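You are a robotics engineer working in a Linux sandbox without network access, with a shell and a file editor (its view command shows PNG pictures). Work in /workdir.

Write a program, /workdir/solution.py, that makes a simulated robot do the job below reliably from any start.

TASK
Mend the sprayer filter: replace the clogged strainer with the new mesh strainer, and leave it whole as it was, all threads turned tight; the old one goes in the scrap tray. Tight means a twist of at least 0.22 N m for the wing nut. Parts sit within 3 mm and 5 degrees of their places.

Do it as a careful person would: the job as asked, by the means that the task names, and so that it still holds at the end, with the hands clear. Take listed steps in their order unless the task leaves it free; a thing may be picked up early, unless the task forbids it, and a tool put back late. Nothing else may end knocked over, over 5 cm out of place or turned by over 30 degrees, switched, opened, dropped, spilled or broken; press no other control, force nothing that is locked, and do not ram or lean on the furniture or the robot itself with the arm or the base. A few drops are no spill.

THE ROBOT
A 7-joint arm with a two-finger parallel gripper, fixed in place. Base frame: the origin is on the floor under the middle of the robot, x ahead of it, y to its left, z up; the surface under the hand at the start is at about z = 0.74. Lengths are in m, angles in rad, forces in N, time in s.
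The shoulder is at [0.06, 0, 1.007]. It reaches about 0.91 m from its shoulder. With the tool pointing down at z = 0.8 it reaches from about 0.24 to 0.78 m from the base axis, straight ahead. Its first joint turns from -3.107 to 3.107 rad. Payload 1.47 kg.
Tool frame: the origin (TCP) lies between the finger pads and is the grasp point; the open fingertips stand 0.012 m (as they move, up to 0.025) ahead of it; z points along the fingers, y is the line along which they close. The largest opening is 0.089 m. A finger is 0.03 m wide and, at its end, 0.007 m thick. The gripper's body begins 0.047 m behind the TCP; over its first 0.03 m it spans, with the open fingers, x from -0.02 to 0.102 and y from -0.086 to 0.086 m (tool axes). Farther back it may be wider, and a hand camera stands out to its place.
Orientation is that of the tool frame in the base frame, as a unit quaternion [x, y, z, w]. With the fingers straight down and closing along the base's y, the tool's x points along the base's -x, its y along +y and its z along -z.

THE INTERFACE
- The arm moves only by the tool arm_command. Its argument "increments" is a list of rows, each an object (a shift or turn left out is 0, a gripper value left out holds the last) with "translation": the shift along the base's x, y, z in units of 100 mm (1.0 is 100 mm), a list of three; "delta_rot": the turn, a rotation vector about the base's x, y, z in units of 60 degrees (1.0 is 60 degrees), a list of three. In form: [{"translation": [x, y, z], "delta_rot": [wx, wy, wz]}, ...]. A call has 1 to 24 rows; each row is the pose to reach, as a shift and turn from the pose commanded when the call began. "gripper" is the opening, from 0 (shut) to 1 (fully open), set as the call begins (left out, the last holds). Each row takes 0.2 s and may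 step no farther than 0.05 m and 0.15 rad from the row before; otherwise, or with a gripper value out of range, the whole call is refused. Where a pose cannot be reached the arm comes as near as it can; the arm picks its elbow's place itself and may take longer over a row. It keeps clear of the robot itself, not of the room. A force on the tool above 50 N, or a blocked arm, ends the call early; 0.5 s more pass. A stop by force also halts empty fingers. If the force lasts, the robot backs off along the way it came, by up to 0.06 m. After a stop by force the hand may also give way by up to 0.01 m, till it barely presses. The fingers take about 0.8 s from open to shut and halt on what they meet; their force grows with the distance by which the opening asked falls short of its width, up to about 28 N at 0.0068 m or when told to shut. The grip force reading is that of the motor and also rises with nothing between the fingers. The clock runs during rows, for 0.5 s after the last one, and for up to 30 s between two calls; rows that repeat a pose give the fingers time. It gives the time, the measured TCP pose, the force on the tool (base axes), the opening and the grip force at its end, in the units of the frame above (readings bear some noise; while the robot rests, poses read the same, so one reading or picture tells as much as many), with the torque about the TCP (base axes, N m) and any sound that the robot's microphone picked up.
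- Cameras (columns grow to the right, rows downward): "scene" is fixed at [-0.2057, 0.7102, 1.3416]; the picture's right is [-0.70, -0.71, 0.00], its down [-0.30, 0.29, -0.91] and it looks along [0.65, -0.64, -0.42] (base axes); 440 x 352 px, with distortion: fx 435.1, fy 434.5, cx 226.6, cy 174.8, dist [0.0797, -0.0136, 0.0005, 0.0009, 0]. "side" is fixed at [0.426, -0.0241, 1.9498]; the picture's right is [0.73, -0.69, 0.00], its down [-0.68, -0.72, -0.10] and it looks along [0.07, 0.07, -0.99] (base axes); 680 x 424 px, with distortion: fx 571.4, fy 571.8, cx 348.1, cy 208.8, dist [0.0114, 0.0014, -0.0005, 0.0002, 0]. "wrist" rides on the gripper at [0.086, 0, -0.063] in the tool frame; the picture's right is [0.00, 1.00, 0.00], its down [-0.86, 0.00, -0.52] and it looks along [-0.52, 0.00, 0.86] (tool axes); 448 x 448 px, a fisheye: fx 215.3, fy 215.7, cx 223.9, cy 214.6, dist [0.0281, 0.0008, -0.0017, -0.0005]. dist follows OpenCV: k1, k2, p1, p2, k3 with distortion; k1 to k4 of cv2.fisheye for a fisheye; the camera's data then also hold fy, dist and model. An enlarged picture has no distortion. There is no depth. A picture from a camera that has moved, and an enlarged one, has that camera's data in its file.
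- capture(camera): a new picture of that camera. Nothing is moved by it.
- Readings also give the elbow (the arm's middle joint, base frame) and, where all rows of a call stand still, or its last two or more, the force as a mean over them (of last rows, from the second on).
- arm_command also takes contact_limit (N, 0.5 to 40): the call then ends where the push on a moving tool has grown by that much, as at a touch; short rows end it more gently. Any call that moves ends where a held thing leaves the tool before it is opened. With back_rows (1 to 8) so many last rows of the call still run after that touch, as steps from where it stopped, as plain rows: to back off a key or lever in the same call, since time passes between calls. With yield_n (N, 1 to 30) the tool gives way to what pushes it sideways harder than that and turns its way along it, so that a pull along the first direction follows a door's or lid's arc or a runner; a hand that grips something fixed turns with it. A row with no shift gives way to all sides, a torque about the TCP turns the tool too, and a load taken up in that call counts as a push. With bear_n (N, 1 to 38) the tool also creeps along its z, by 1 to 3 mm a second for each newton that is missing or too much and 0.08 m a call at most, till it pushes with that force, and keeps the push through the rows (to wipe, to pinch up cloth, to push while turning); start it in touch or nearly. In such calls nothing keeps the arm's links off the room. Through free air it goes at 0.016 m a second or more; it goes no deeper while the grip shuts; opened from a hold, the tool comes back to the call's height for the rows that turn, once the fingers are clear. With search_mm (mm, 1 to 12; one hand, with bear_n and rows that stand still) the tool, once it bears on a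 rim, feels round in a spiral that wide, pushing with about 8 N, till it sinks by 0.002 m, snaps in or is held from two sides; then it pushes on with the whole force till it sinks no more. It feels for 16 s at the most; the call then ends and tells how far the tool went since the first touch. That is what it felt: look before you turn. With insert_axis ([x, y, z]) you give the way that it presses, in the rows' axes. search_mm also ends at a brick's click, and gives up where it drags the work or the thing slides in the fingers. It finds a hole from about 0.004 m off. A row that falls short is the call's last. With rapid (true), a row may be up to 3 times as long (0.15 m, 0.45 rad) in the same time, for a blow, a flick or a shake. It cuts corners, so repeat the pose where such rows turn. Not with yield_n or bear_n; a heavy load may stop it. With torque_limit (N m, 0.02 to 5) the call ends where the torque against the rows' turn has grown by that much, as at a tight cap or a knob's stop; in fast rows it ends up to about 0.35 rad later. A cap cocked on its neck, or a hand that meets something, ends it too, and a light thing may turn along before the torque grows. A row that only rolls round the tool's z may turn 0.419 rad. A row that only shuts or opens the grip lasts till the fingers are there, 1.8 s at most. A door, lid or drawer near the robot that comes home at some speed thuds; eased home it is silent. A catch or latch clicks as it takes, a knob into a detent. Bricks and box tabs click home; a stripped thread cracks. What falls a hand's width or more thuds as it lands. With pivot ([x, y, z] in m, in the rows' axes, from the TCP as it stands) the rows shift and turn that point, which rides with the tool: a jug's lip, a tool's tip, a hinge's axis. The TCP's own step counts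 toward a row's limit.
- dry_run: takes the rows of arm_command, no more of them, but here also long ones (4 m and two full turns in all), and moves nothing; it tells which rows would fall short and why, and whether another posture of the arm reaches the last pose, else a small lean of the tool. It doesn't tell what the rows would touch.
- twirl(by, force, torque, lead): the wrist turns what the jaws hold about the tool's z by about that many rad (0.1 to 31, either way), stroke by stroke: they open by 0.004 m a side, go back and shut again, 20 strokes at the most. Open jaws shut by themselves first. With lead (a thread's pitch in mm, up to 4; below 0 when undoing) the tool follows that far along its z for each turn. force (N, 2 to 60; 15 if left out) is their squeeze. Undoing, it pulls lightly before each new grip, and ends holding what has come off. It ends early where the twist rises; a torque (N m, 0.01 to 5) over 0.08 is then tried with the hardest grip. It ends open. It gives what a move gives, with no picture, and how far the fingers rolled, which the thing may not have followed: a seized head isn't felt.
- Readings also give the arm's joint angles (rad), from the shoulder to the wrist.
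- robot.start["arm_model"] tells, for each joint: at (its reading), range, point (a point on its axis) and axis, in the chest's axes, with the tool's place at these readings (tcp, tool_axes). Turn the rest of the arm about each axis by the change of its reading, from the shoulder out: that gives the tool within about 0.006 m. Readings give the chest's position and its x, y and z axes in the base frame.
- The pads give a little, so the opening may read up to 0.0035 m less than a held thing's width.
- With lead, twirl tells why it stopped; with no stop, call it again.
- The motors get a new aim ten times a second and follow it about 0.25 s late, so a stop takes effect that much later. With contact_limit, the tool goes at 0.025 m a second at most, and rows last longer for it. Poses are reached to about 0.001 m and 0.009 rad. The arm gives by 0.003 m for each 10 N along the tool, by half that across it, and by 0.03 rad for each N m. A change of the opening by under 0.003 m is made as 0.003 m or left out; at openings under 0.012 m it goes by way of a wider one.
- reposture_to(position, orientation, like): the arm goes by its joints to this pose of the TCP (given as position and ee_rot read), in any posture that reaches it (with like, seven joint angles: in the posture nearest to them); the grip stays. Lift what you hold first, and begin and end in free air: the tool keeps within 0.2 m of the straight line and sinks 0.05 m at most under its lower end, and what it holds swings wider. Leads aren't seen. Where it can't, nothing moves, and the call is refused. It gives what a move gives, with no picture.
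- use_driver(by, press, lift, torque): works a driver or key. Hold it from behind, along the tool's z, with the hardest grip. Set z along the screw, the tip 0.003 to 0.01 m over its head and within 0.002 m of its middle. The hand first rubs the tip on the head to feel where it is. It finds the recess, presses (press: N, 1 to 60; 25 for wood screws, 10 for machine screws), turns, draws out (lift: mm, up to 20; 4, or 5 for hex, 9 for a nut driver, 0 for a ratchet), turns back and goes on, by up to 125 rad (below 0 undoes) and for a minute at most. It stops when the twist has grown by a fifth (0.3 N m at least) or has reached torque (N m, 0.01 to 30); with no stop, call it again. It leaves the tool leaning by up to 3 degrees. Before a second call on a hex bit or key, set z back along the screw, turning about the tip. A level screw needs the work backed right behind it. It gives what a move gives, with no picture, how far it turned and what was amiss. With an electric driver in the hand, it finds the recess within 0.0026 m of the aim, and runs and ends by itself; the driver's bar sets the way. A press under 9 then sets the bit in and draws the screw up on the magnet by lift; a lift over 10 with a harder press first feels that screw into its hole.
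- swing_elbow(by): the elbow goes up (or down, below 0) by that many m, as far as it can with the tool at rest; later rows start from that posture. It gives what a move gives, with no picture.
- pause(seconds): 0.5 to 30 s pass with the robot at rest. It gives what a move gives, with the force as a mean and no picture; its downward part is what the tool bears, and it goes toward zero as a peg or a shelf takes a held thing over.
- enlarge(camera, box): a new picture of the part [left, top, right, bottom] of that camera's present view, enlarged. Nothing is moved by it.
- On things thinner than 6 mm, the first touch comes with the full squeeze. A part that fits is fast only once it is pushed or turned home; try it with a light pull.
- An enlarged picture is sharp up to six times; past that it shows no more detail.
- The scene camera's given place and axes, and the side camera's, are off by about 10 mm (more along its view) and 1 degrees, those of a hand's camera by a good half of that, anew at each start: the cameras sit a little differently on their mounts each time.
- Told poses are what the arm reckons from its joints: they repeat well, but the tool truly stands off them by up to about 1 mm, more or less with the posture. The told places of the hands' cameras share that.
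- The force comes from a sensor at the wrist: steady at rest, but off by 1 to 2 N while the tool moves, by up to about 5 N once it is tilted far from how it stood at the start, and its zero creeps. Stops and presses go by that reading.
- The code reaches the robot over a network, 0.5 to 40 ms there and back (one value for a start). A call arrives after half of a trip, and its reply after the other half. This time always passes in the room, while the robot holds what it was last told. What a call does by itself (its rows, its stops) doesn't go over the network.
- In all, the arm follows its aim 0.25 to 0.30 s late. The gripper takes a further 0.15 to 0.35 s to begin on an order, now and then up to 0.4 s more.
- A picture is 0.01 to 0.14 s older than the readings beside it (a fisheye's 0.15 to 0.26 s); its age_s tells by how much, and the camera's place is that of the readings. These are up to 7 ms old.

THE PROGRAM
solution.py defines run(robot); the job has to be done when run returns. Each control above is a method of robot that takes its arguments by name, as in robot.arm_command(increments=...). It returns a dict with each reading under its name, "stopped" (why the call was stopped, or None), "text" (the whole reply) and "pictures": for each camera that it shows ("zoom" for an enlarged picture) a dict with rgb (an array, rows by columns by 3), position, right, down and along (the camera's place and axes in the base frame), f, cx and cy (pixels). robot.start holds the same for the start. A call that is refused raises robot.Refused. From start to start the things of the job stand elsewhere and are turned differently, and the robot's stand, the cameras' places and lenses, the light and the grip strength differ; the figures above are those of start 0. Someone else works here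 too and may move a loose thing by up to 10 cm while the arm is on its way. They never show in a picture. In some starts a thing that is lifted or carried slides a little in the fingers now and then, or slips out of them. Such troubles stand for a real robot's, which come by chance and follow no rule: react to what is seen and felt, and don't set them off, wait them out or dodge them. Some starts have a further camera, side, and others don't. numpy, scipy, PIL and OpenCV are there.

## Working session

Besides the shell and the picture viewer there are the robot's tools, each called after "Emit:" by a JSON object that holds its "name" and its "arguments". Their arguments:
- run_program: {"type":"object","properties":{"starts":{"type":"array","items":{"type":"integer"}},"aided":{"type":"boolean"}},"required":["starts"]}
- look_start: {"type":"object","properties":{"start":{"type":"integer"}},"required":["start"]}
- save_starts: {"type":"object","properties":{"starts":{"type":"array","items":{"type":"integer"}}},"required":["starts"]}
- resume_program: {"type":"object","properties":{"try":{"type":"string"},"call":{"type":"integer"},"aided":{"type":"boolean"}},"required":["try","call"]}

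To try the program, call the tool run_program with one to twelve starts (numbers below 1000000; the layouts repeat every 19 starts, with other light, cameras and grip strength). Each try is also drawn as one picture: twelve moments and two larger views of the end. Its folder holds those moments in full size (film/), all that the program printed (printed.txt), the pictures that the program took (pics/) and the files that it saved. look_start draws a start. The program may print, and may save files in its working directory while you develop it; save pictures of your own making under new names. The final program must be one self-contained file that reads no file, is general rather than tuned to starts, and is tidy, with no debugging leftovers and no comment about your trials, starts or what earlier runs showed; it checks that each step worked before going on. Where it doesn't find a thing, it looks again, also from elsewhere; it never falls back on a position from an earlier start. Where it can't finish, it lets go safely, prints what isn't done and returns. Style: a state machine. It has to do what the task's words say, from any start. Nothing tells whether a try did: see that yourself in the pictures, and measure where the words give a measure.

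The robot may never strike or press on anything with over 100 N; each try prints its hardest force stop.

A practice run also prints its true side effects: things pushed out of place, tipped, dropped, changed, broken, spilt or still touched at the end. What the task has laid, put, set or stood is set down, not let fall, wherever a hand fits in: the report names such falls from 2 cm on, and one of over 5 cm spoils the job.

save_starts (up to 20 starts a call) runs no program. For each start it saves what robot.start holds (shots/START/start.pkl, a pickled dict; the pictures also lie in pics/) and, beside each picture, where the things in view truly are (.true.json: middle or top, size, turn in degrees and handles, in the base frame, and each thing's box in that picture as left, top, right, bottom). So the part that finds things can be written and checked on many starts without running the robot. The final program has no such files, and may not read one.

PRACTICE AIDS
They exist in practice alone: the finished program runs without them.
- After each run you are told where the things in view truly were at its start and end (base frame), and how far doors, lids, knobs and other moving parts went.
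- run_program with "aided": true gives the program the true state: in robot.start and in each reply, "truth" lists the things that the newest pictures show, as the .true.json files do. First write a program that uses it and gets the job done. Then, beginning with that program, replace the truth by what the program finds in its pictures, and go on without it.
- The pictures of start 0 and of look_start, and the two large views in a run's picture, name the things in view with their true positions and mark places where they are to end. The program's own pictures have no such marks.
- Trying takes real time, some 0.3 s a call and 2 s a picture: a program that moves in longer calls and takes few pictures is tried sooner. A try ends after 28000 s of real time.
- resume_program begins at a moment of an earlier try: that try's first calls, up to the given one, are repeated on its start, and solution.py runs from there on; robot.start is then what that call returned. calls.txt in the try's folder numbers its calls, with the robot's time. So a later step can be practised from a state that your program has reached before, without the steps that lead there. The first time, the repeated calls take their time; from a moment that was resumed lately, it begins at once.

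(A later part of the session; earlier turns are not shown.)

View /workdir/dev/w.png

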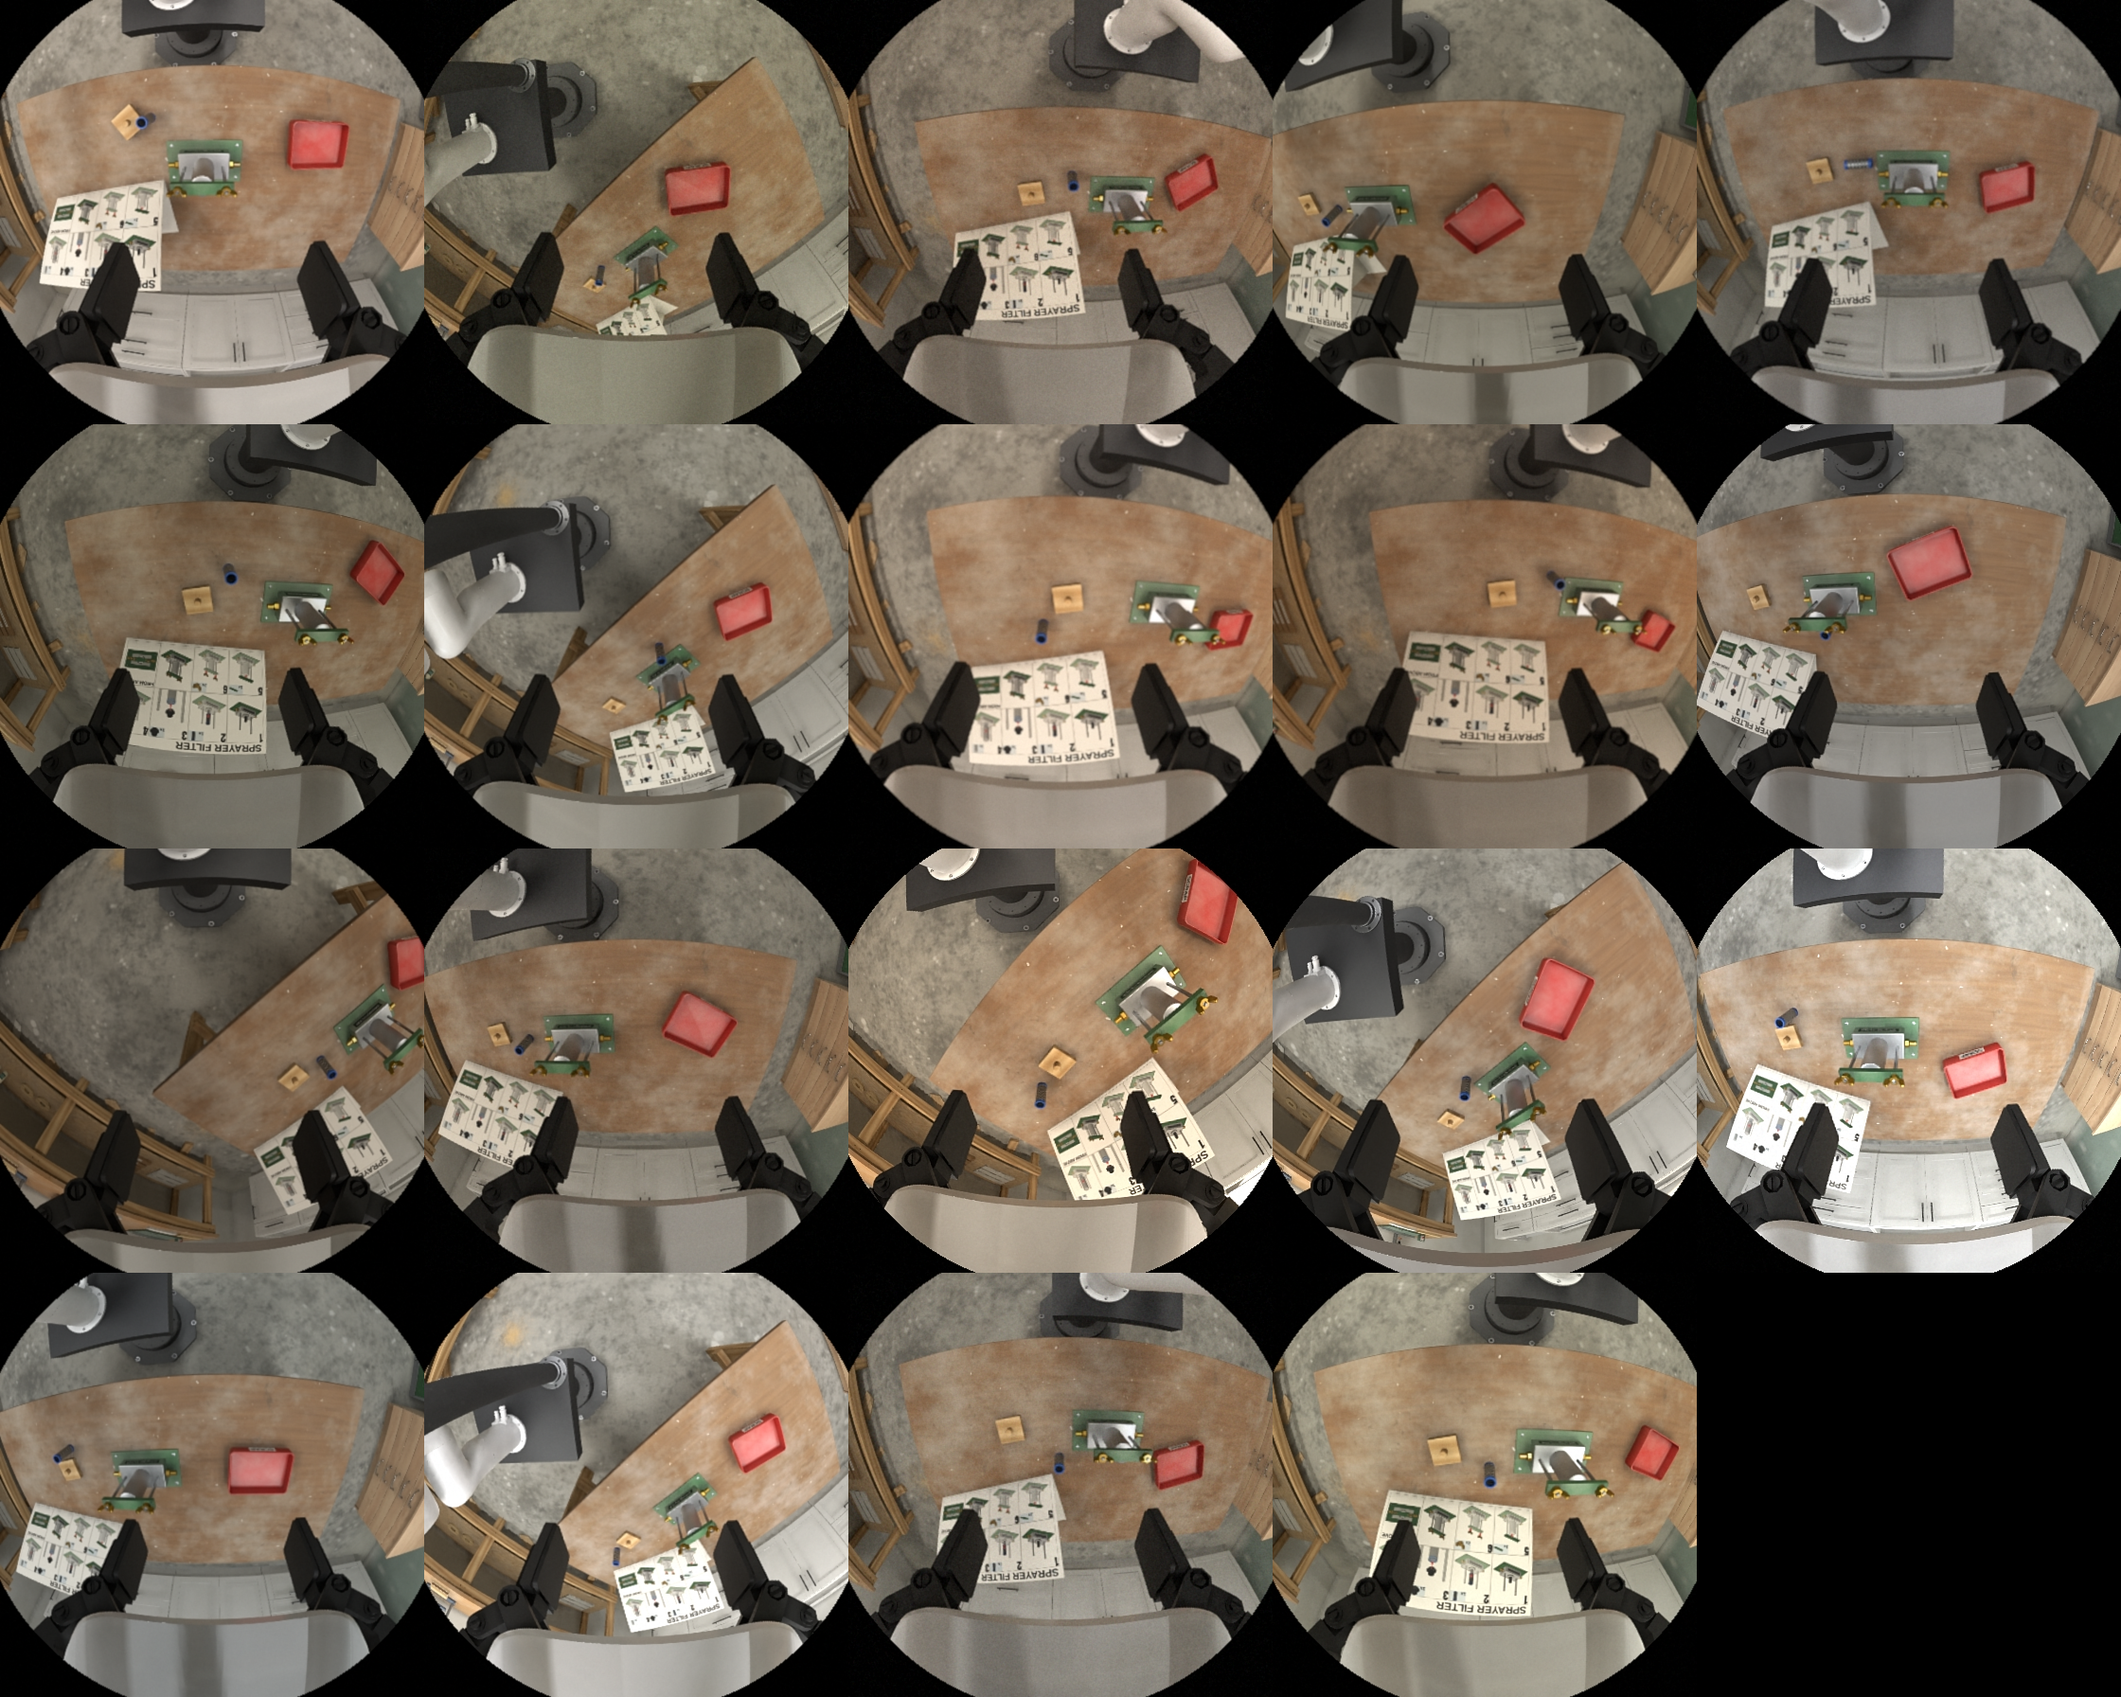

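View /workdir/dev/s.png

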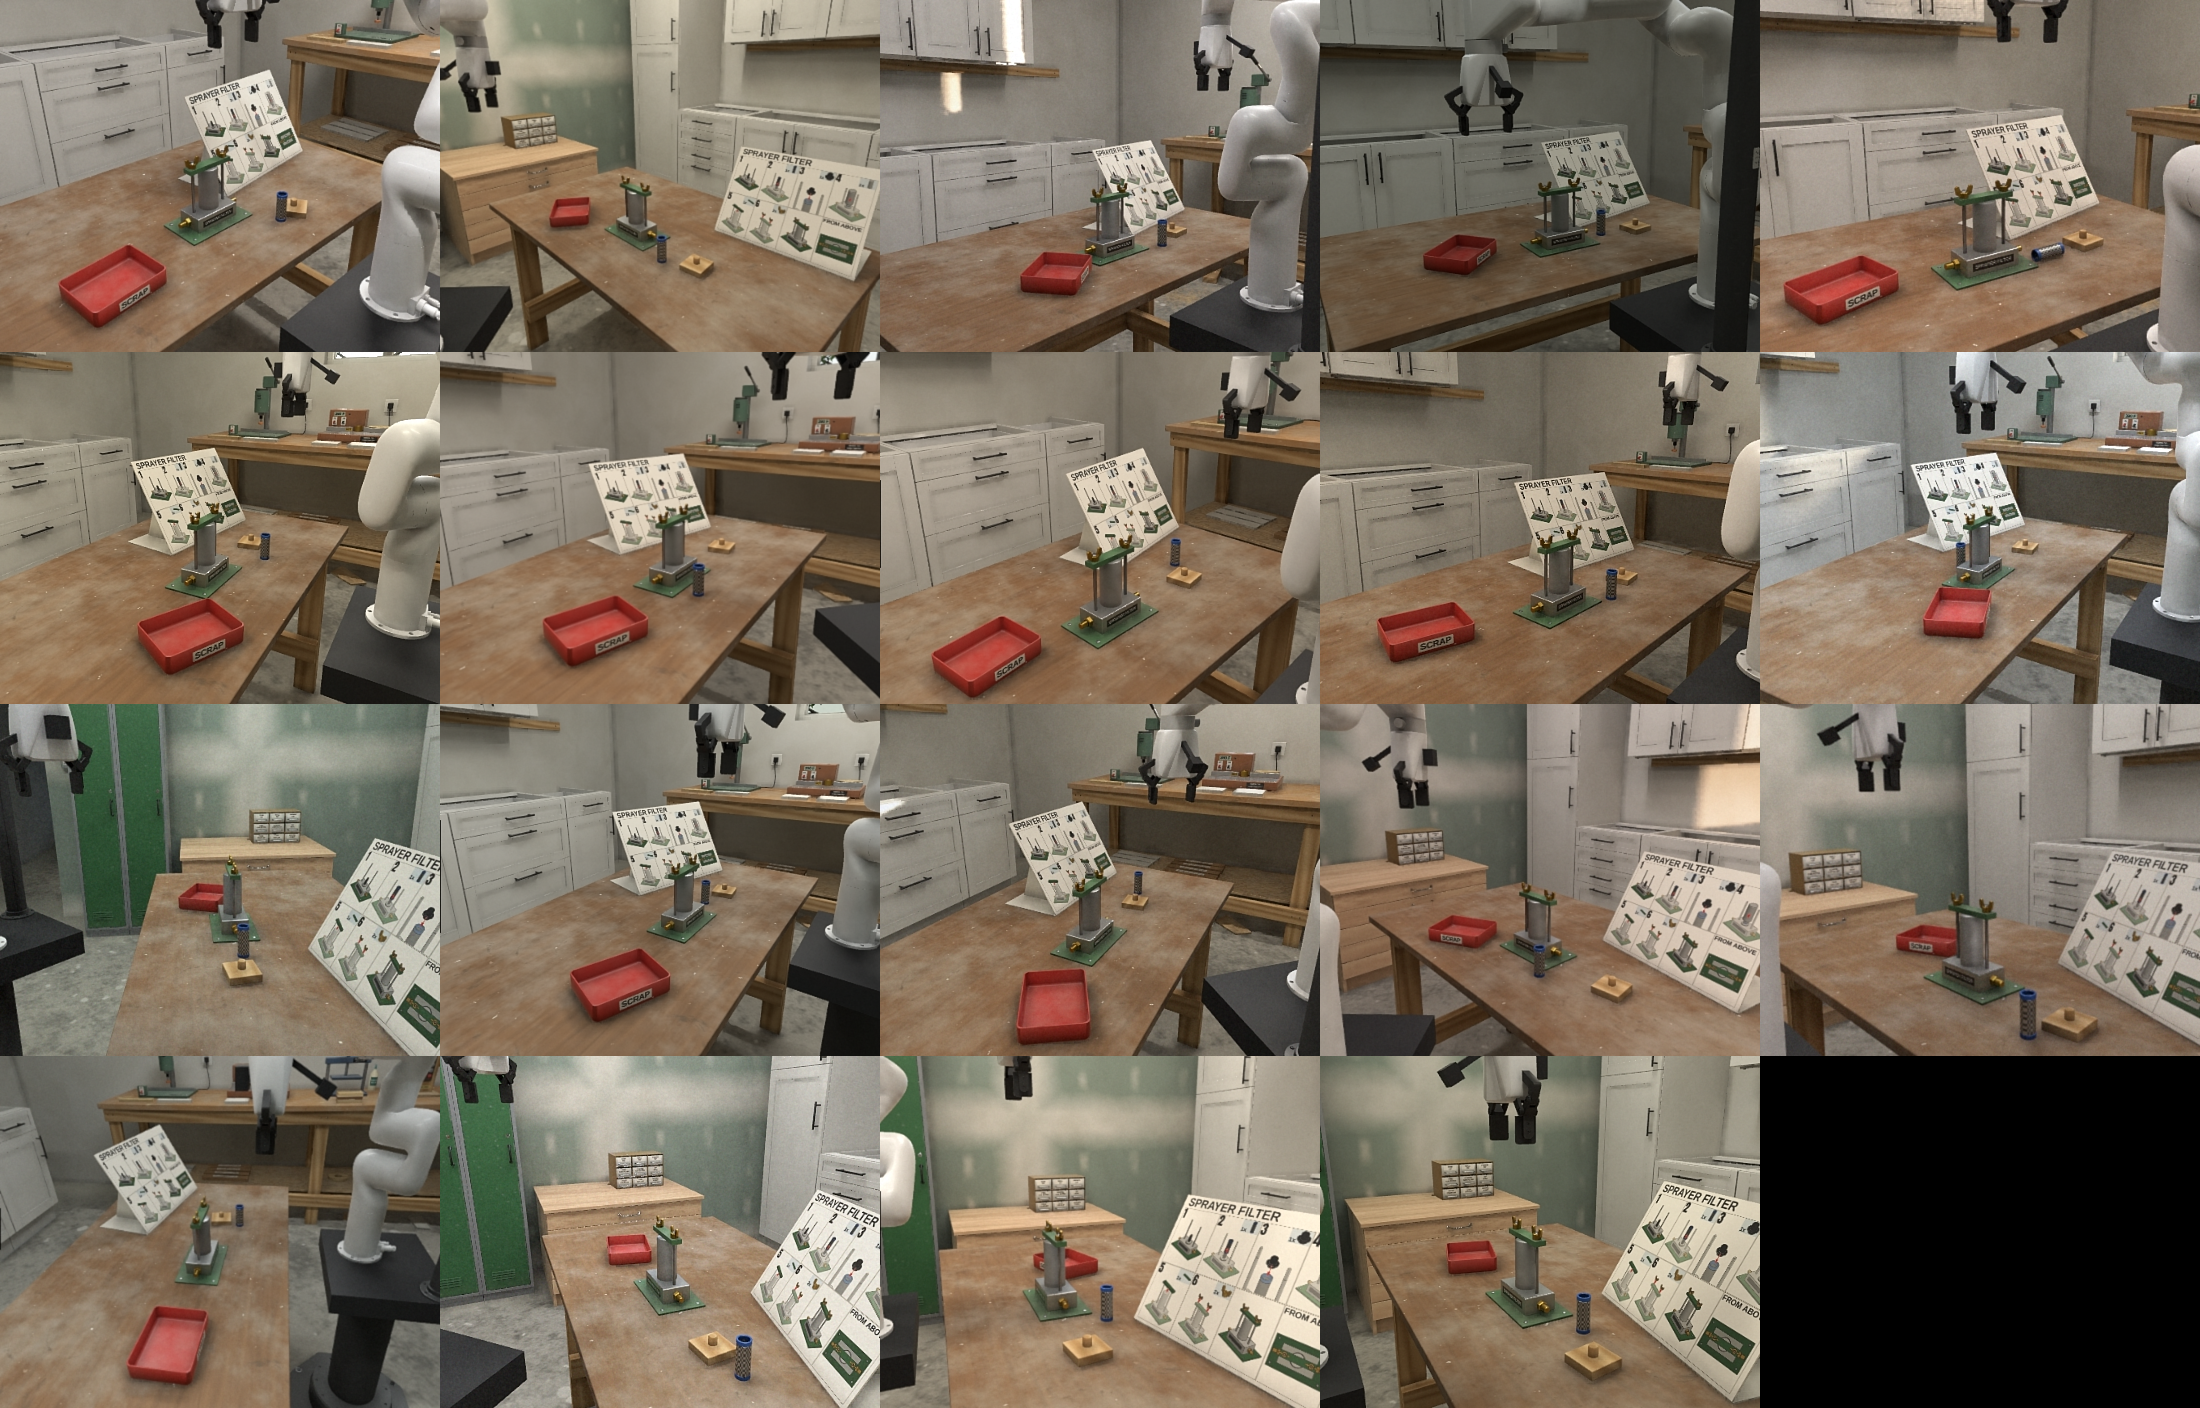

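```bash
cd /workdir; cat > solution.py <<'EOF'
import numpy as np
def run(robot):
    for k,v in robot.start.items():
        if k not in('pictures','arm_model','text'): print(k,v)
    r=robot.enlarge(camera='side',box=[400,140,680,360])
    print(r['text'])
    print({k:{a:(b if a!='rgb' else b.shape) for a,b in p.items()} for k,p in r['pictures'].items()})
    r=robot.enlarge(camera='scene',box=[180,65,310,200])
    r=robot.enlarge(camera='scene',box=[160,140,260,250])
    r=robot.enlarge(camera='wrist',box=[40,180,190,320])
    print(r['text'])
    print({k:{a:(b if a!='rgb' else b.shape) for a,b in p.items()} for k,p in r['pictures'].items()})
    r=robot.enlarge(camera='wrist',box=[165,130,265,230])
    r=robot.arm_command(increments=[{'translation':[0,-0.3,0]},{'translation':[0,-0.6,0]},{'translation':[0,-1,0]},{'translation':[0,-1.4,0]},{'translation':[0,-1.8,0]},{'translation':[0,-2.2,0]},{'translation':[0,-2.6,-0.2]},{'translation':[0.3,-2.7,-0.5]}])
    print(r['text'], r.keys(), r['pictures'].keys())
    r=robot.enlarge(camera='wrist',box=[120,180,330,390])
EOF
```

```text
(no output)
```

Emit:
{"name": "run_program", "arguments": {"starts": [0], "aided": true}}

```text
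start 0: the program ran to its end; ended at 2 s after 7 calls; force stops 0; side effects: none; picture: runs/002_start0/film.png
truly, at the start (base frame, m): mesh strainer middle [0.397, -0.067, 0.778], turned -146.0 degrees; filter housing middle [0.52, 0.07, 0.84], turned -90.0 degrees; clamp bar middle [0.52, 0.07, 0.9], turned -90.0 degrees; wing nut middle [0.52, 0.118, 0.919], turned -90.0 degrees; wing nut middle [0.52, 0.022, 0.919], turned -90.0 degrees; scrap tray top [0.455, 0.379, 0.744], turned -85.0 degrees
truly, at the end (base frame, m): mesh strainer middle [0.397, -0.067, 0.778], turned -146.0 degrees; filter housing middle [0.52, 0.07, 0.84], turned -90.0 degrees; clamp bar middle [0.52, 0.07, 0.9], turned -90.0 degrees; wing nut middle [0.52, 0.118, 0.919], turned -90.0 degrees; wing nut middle [0.52, 0.022, 0.919], turned -90.0 degrees; scrap tray top [0.455, 0.379, 0.744], turned -85.0 degrees; peg block middle [0.401, -0.124, 0.758], turned -56.0 degrees; leaflet middle [0.696, -0.242, 0.873], turned -82.0 degrees
stopped None
t 0.0
position [0.4091, 0.0939, 1.2066]
ee_rot [0.0, 1.0, 0.0, 0.0]
force [0.0, -0.1, 0.0]
torque [0.01, 0.0, 0.0]
grip_width 0.0888
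grip_force 0.1
joint angles [1.562, -0.545, -0.815, 1.611, -0.41, 1.897, -2.454]
elbow [0.097, -0.1221, 1.276]
chest position [0.0, -0.0, 1.0069]
chest axes [[1.0, 0.0, 0.0], [0.0, 1.0, 0.0], [0.0, 0.0, 1.0]]
truth [{'name': 'mesh strainer', 'centre': [0.397, -0.067, 0.778], 'size': [0.028, 0.028, 0.076], 'yaw': -146.0, 'tilt': 0, 'foot_top_z': [0.74, 0.816]}, {'name': 'filter housing', 'centre': [0.52, 0.07, 0.84], 'size': [0.051, 0.051, 0.108], 'yaw': -90.0, 'tilt': 0, 'foot_top_z': [0.786, 0.894]}, {'name': 'clamp bar', 'centre': [0.52, 0.07, 0.9], 'size': [0.128, 0.026, 0.012], 'yaw': -90.0, 'tilt': 0, 'foot_top_z': [0.894, 0.906]}, {'name': 'wing nut', 'centre': [0.52, 0.118, 0.919], 'size': [0.041, 0.019, 0.026], 'yaw': -90.0, 'tilt': 0, 'foot_top_z': [0.906, 0.931]}, {'name': 'wing nut', 'centre': [0.52, 0.022, 0.919], 'size': [0.041, 0.019, 0.026], 'yaw': -90.0, 'tilt': 0, 'foot_top_z': [0.906, 0.931]}, {'name': 'scrap tray', 'top': [0.455, 0.379, 0.744], 'size': [0.158, 0.118], 'yaw': -85.0}]
1.93 times; it has an f, cx and cy of its own
{'zoom': {'position': array([ 0.426 , -0.0241,  1.9498]), 'right': array([ 0.7264, -0.6873,  0.    ]), 'down': array([-0.6836, -0.7225, -0.103 ]), 'along': array([ 0.0708,  0.0748, -0.9947]), 'f': 1101.0, 'cx': 10.6, 'cy': 132.4, 'age_s': 0.017, 'rgb': (423, 680, 3)}}
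1.93 times; it has an f, cx and cy of its own
{'zoom': {'position': array([0.3233, 0.0945, 1.2691]), 'right': array([2.0e-04, 1.0e+00, 1.4e-03]), 'down': array([ 0.8559, -0.0009,  0.5171]), 'along': array([ 0.5171,  0.0011, -0.8559]), 'f': 414.6, 'cx': 514.0, 'cy': 120.5, 'age_s': 0.198, 'rgb': (448, 448, 3)}}
t: 2.2
position: [0.4388, -0.1774, 1.1562]
ee_rot: [0.0, 1.0, 0.001, -0.002]
force: [0.8, 0.3, 0.2]
torque: [-0.04, 0.1, 0.0]
grip_width: 0.0888
grip_force: 0.0
joint angles: [1.408, -0.883, -0.998, 1.593, -0.787, 1.99, -2.897]
elbow: [0.0702, -0.2129, 1.2149]
joints allow a turn about the tool's z of: [6.283, -0.349]
chest position: [0.0, -0.0, 1.0069]
chest axes: [[1.0, -0.0001, -0.0001], [0.0001, 1.0, 0.0], [0.0001, 0.0, 1.0]] dict_keys(['stopped', 'text', 't', 'position', 'ee_rot', 'force', 'torque', 'grip_width', 'grip_force', 'joint angles', 'elbow', "joints allow a turn about the tool's z of", 'chest position', 'chest axes', 'truth', 'pictures']) dict_keys([])
```

```bash
cd /workdir; ls -R runs/002_start0; cat runs/002_start0/calls.txt; python3 -c "
import cv2,glob,numpy as np
fs=sorted(glob.glob('runs/002_start0/pics/*zoom*.png'))
ims=[cv2.imread(f) for f in fs]
print([i.shape for i in ims])
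ims=[cv2.resize(i,(int(i.shape[1]*700/i.shape[0]),700),interpolation=cv2.INTER_CUBIC) for i in ims]
ims[3]=ims[3][::-1,::-1]; ims[5]=ims[5][::-1,::-1]
a=np.hstack(ims[:2]); b=np.hstack([ims[2],ims[4],ims[5]])
W=max(a.shape[1],b.shape[1])
a=np.pad(a,((0,0),(0,W-a.shape[1]),(0,0)));b=np.pad(b,((0,0),(0,W-b.shape[1]),(0,0)))
cv2.imwrite('dev/a.png',np.vstack([a,b]))
"
```

```text
runs/002_start0:
calls.txt
film
film.png
pics
printed.txt
solution.py

runs/002_start0/film:
00_0s.png
01_0s.png
02_0s.png
03_0s.png
04_0s.png
05_0s.png
06_2s.png
07_2s.png
08_2s.png
09_2s.png
10_2s.png
11_2s.png

runs/002_start0/pics:
000_scene.json
000_scene.png
000_side.json
000_side.png
000_wrist.json
000_wrist.png
001_zoom.json
001_zoom.png
002_zoom.json
002_zoom.png
003_zoom.json
003_zoom.png
004_zoom.json
004_zoom.png
005_zoom.json
005_zoom.png
007_zoom.json
007_zoom.png
1 0.0 s enlarge
2 0.0 s enlarge
3 0.1 s enlarge
4 0.1 s enlarge
5 0.1 s enlarge
6 2.2 s arm_command
7 2.2 s enlarge
[(423, 680, 3), (351, 440, 3), (351, 440, 3), (448, 448, 3), (448, 448, 3), (448, 448, 3)]
```

View /workdir/dev/a.png

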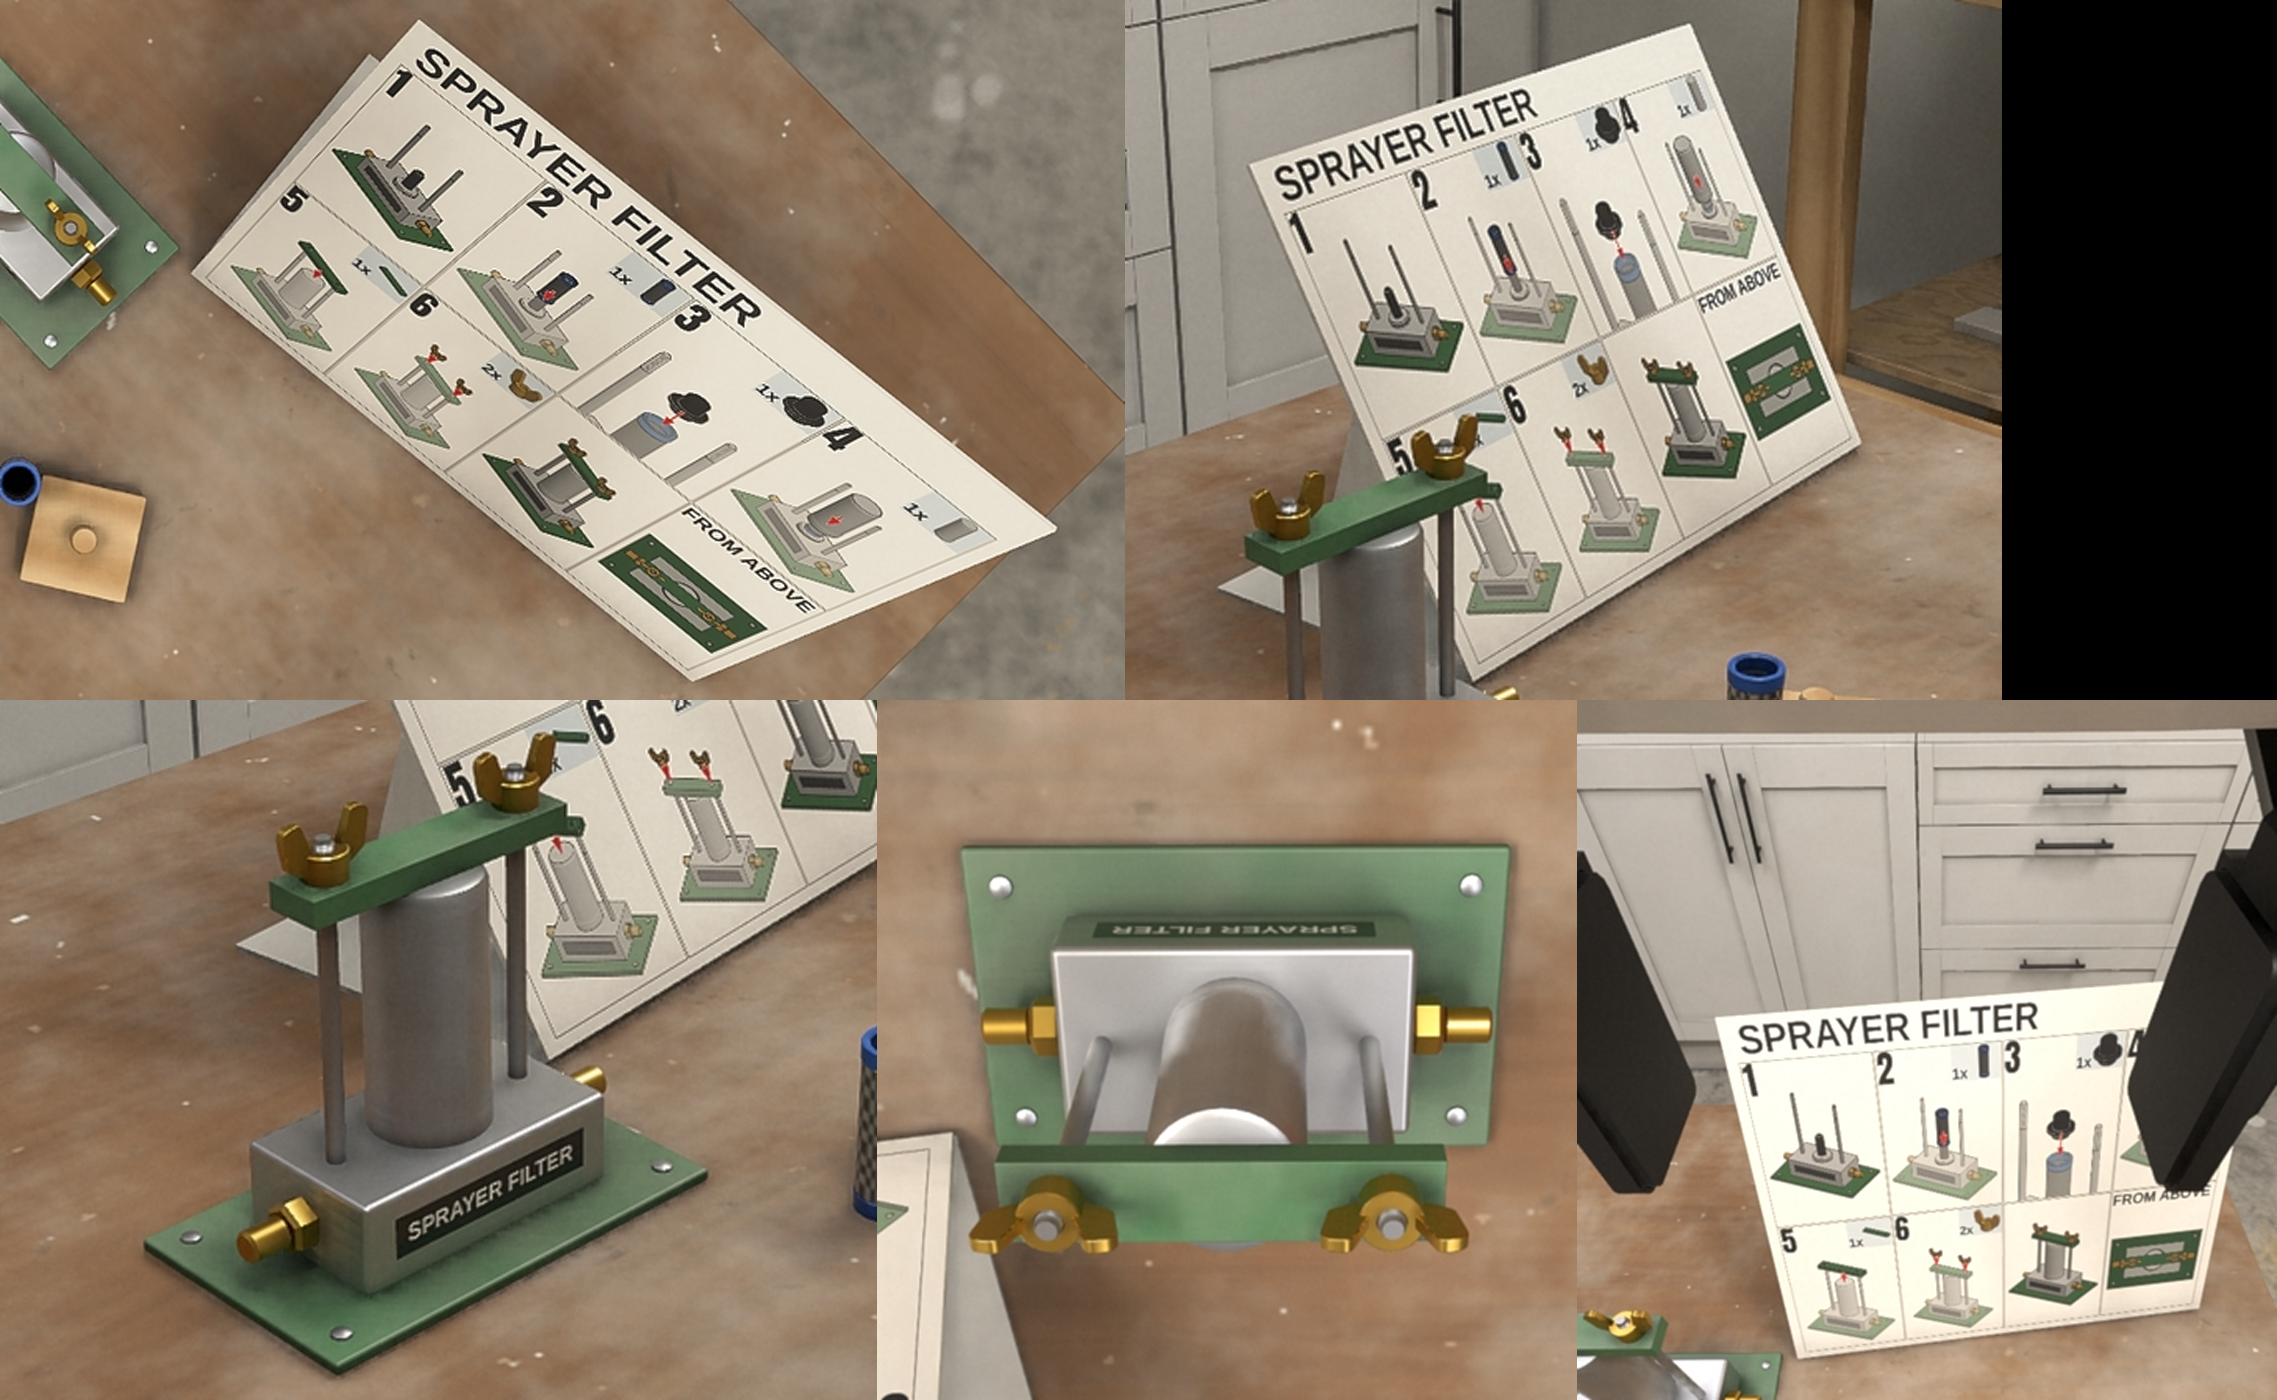

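```bash
cd /workdir; cat > dev/base.py <<'EOF'
import math, time
import numpy as np, cv2
from scipy.spatial.transform import Rotation as Rot
np.set_printoptions(precision=4,suppress=True,linewidth=160)
R0=np.diag([-1.,1,-1])
def rz(a): return Rot.from_euler('z',a).as_matrix()
def down(yaw): return rz(yaw)@R0
class Arm:
    def __init__(s,robot):
        s.r=robot; s.take(robot.start)
    def take(s,o):
        if 'position' in o:
            s.o=o; s.p=np.array(o['position']); s.R=Rot.from_quat(o['ee_rot']).as_matrix()
        return o
    def show(s,tag=''):
        o=s.o
        print(tag,'t',o['t'],'p',s.p,'yaw %.1f'%s.yaw(),'F',o['force'],'T',o['torque'],'w',o['grip_width'],'gf',o['grip_force'],'q',o['joint angles'],'stop',o['stopped'],{k:v for k,v in o.items() if k not in('t','position','ee_rot','force','torque','grip_width','grip_force','joint angles','stopped','text','pictures','truth','elbow','chest position','chest axes','arm_model')})
    def yaw(s):
        M=s.R@R0.T; return math.degrees(math.atan2(M[1,0],M[0,0]))
    def move(s,p=None,R=None,step=0.04,rstep=0.14,hold=0,rv=None,**kw):
        p=s.p if p is None else np.array(p,float); R=s.R if R is None else R
        d=p-s.p
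        if rv is None: rv=Rot.from_matrix(R@s.R.T).as_rotvec()
        n=max(1,math.ceil(np.linalg.norm(d)/step),math.ceil(np.linalg.norm(rv)/rstep))
        done=0
        while done<n:
            k=min(n-done,24-hold)
            rows=[{'translation':list(d*i/n*10),'delta_rot':list(rv*i/n/(math.pi/3))} for i in range(1,k+1)]
            done+=k
            if done==n: rows+=[rows[-1]]*hold
            o=s.take(s.r.arm_command(increments=rows,**kw))
            if o['stopped']: break
        return o
    def grip(s,w):
        return s.take(s.r.arm_command(increments=[{'translation':[0,0,0]}],gripper=min(1,max(0,w/0.089))))
    def posture(s,p,R,like=None):
        kw={} if like is None else {'like':list(like)}
        return s.take(s.r.reposture_to(position=list(p),orientation=list(Rot.from_matrix(R).as_quat()),**kw))
    def zoom(s,cam,P,half):
        pic=s.r.start['pictures'].get(cam) if cam!='wrist' else None
        if cam=='wrist':
            c=s.wc
            pos=s.p+s.R@c['p']; M=c['M']@s.R.T
            v=M@(np.array(P)-pos); th=math.atan2(math.hypot(v[0],v[1]),v[2]); k=c['dist']
            thd=th*(1+k[0]*th**2+k[1]*th**4+k[2]*th**6+k[3]*th**8); r=math.hypot(v[0],v[1])+1e-12
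            u=c['cx']+c['f']*thd*v[0]/r; w=c['cy']+c['f']*thd*v[1]/r
        else:
            v=np.array([pic['right'],pic['down'],pic['along']])@(np.array(P)-pic['position'])
            u=pic['cx']+pic['f']*v[0]/v[2]; w=pic['cy']+pic['f']*v[1]/v[2]
        return s.r.enlarge(camera=cam,box=[int(u-half),int(w-half),int(u+half),int(w+half)])
    def initcam(s):
        pic=s.r.start['pictures'].get('wrist') or s.r.capture(camera='wrist')['pictures']['wrist']
        M=np.array([pic['right'],pic['down'],pic['along']])
        s.wc=dict(p=s.R.T@(pic['position']-s.p),M=M@s.R,f=pic['f'],cx=pic['cx'],cy=pic['cy'],dist=pic['dist'])
def truth(o):
    for t in o.get('truth',[]): print('   ',t)
EOF
cat > dev/mont.py <<'EOF'
import cv2,sys,glob,numpy as np,os
# usage: mont.py out cols height files...
out=sys.argv[1]; cols=int(sys.argv[2]); H=int(sys.argv[3]); fs=sys.argv[4:]
ims=[]
for f in fs:
    i=cv2.imread(f); i=cv2.resize(i,(int(i.shape[1]*H/i.shape[0]),H),interpolation=cv2.INTER_CUBIC)
    cv2.putText(i,os.path.basename(f)[:-4],(3,14),0,0.5,(0,255,255),1); ims.append(i)
rows=[np.hstack(ims[k:k+cols]) for k in range(0,len(ims),cols)]
W=max(r.shape[1] for r in rows)
cv2.imwrite(out,np.vstack([np.pad(r,((0,0),(0,W-r.shape[1]),(0,0))) for r in rows]))
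EOF
cat > dev/e1.py <<'EOF'
def run(robot):
    a=Arm(robot); a.initcam(); print(a.wc)
    n=np.array([0.52,0.118,0.919])
    o=a.posture([0.52,0.118,1.05],down(math.radians(90)),like=[0.2,0,0,1.5,0,1.5,1.8]); a.show('post'); print(o['text'])
    a.zoom('scene',a.p+[0,0,0.04],45); a.zoom('side',a.p+[0,0,0.04],70)
    a.grip(0.03); a.show('g')
    a.zoom('scene',a.p+[0,0,0.04],45)
    a.move([0.52,0.118,0.98]); a.show()
    robot.capture(camera='wrist')
    a.zoom('wrist',n,45)
    a.move([0.52,0.118,0.938],step=0.01,contact_limit=5); a.show()
    a.zoom('wrist',n,65)
    a.zoom('scene',n,30)
    o=a.grip(0.0); a.show('shut')
    a.zoom('wrist',n,65)
    a.zoom('scene',n,30)
    o=a.take(robot.twirl(by=-3.14,force=30,lead=-1.25)); a.show('twirl'); print(o['text']); truth(o)
    o=a.zoom('scene',n,30); truth(o)
    o=a.take(robot.twirl(by=-12,force=30,lead=-1.25)); a.show('twirl'); print(o['text']); truth(o)
    o=a.zoom('scene',n,30); truth(o)
EOF
cat dev/base.py dev/e1.py > solution.py
```

```text
(no output)
```

Emit:
{"name": "run_program", "arguments": {"starts": [0], "aided": true}}

```text
start 0: the program ran to its end; ended at 83 s after 18 calls; force stops 0; side effects: none; picture: runs/003_start0/film.png
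truly, at the start (base frame, m): mesh strainer middle [0.397, -0.067, 0.778], turned -146.0 degrees; filter housing middle [0.52, 0.07, 0.84], turned -90.0 degrees; clamp bar middle [0.52, 0.07, 0.9], turned -90.0 degrees; wing nut middle [0.52, 0.118, 0.919], turned -90.0 degrees; wing nut middle [0.52, 0.022, 0.919], turned -90.0 degrees; scrap tray top [0.455, 0.379, 0.744], turned -85.0 degrees
truly, at the end (base frame, m): mesh strainer middle [0.397, -0.067, 0.778], turned -146.0 degrees; filter housing middle [0.52, 0.07, 0.84], turned -90.0 degrees; clamp bar middle [0.52, 0.07, 0.9], turned -90.0 degrees; wing nut middle [0.52, 0.118, 0.919], turned 81.0 degrees; wing nut middle [0.52, 0.022, 0.919], turned -90.0 degrees; scrap tray top [0.455, 0.379, 0.744], turned -85.0 degrees; scrap tray middle [0.455, 0.379, 0.76], turned -85.0 degrees; peg block middle [0.401, -0.124, 0.758], turned -56.0 degrees; leaflet middle [0.696, -0.242, 0.873], turned -82.0 degrees
08
strokes: 5
    {'name': 'mesh strainer', 'centre': [0.397, -0.067, 0.778], 'size': [0.028, 0.028, 0.076], 'yaw': -146.0, 'tilt': 0, 'foot_top_z': [0.74, 0.816]}
    {'name': 'filter housing', 'centre': [0.52, 0.07, 0.84], 'size': [0.051, 0.051, 0.108], 'yaw': -90.0, 'tilt': 0, 'foot_top_z': [0.786, 0.894]}
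    {'name': 'clamp bar', 'centre': [0.52, 0.07, 0.9], 'size': [0.128, 0.026, 0.012], 'yaw': -90.0, 'tilt': 0, 'foot_top_z': [0.894, 0.906]}
    {'name': 'wing nut', 'centre': [0.52, 0.118, 0.919], 'size': [0.041, 0.019, 0.026], 'yaw': 81.0, 'tilt': 0, 'foot_top_z': [0.907, 0.932]}
    {'name': 'wing nut', 'centre': [0.52, 0.022, 0.919], 'size': [0.041, 0.019, 0.026], 'yaw': -90.0, 'tilt': 0, 'foot_top_z': [0.906, 0.931]}
    {'name': 'scrap tray', 'top': [0.455, 0.379, 0.744], 'size': [0.158, 0.118], 'yaw': -85.0}
    {'name': 'scrap tray', 'centre': [0.455, 0.379, 0.76], 'size': [0.17, 0.13, 0.04], 'yaw': -85.0, 'tilt': 0, 'foot_top_z': [0.74, 0.78]}
    {'name': 'peg block', 'centre': [0.401, -0.124, 0.758], 'size': [0.07, 0.07, 0.036], 'yaw': -56.0, 'tilt': 0, 'foot_top_z': [0.74, 0.776]}
    {'name': 'leaflet', 'centre': [0.696, -0.242, 0.873], 'size': [0.42, 0.193, 0.265], 'yaw': -82.0, 'tilt': 0, 'foot_top_z': [0.74, 1.005]}
    {'name': 'mesh strainer', 'centre': [0.397, -0.067, 0.778], 'size': [0.028, 0.028, 0.076], 'yaw': -146.0, 'tilt': 0, 'foot_top_z': [0.74, 0.816]}
    {'name': 'filter housing', 'centre': [0.52, 0.07, 0.84], 'size': [0.051, 0.051, 0.108], 'yaw': -90.0, 'tilt': 0, 'foot_top_z': [0.786, 0.894]}
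    {'name': 'clamp bar', 'centre': [0.52, 0.07, 0.9], 'size': [0.128, 0.026, 0.012], 'yaw': -90.0, 'tilt': 0, 'foot_top_z': [0.894, 0.906]}
    {'name': 'wing nut', 'centre': [0.52, 0.118, 0.919], 'size': [0.041, 0.019, 0.026], 'yaw': 81.0, 'tilt': 0, 'foot_top_z': [0.907, 0.932]}
    {'name': 'wing nut', 'centre': [0.52, 0.022, 0.919], 'size': [0.041, 0.019, 0.026], 'yaw': -90.0, 'tilt': 0, 'foot_top_z': [0.906, 0.931]}
    {'name': 'scrap tray', 'top': [0.455, 0.379, 0.744], 'size': [0.158, 0.118], 'yaw': -85.0}
    {'name': 'scrap tray', 'centre': [0.455, 0.379, 0.76], 'size': [0.17, 0.13, 0.04], 'yaw': -85.0, 'tilt': 0, 'foot_top_z': [0.74, 0.78]}
    {'name': 'peg block', 'centre': [0.401, -0.124, 0.758], 'size': [0.07, 0.07, 0.036], 'yaw': -56.0, 'tilt': 0, 'foot_top_z': [0.74, 0.776]}
    {'name': 'leaflet', 'centre': [0.696, -0.242, 0.873], 'size': [0.42, 0.193, 0.265], 'yaw': -82.0, 'tilt': 0, 'foot_top_z': [0.74, 1.005]}
```

```bash
cd /workdir; d=$(ls -d runs/* | tail -1); python3 dev/mont.py dev/a.png 4 450 $d/pics/0[0-9][1-9]*.png $d/pics/0[1-9]0*.png
```

```text
[ WARN:0@0.068] global loadsave.cpp:275 findDecoder imread_('runs/003_start0/pics/0[1-9]0*.png'): can't open/read file: check file path/integrity
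Traceback (most recent call last):
  File "/workdir/dev/mont.py", line 6, in <module>
    i=cv2.imread(f); i=cv2.resize(i,(int(i.shape[1]*H/i.shape[0]),H),interpolation=cv2.INTER_CUBIC)
                                         ^^^^^^^
AttributeError: 'NoneType' object has no attribute 'shape'
```

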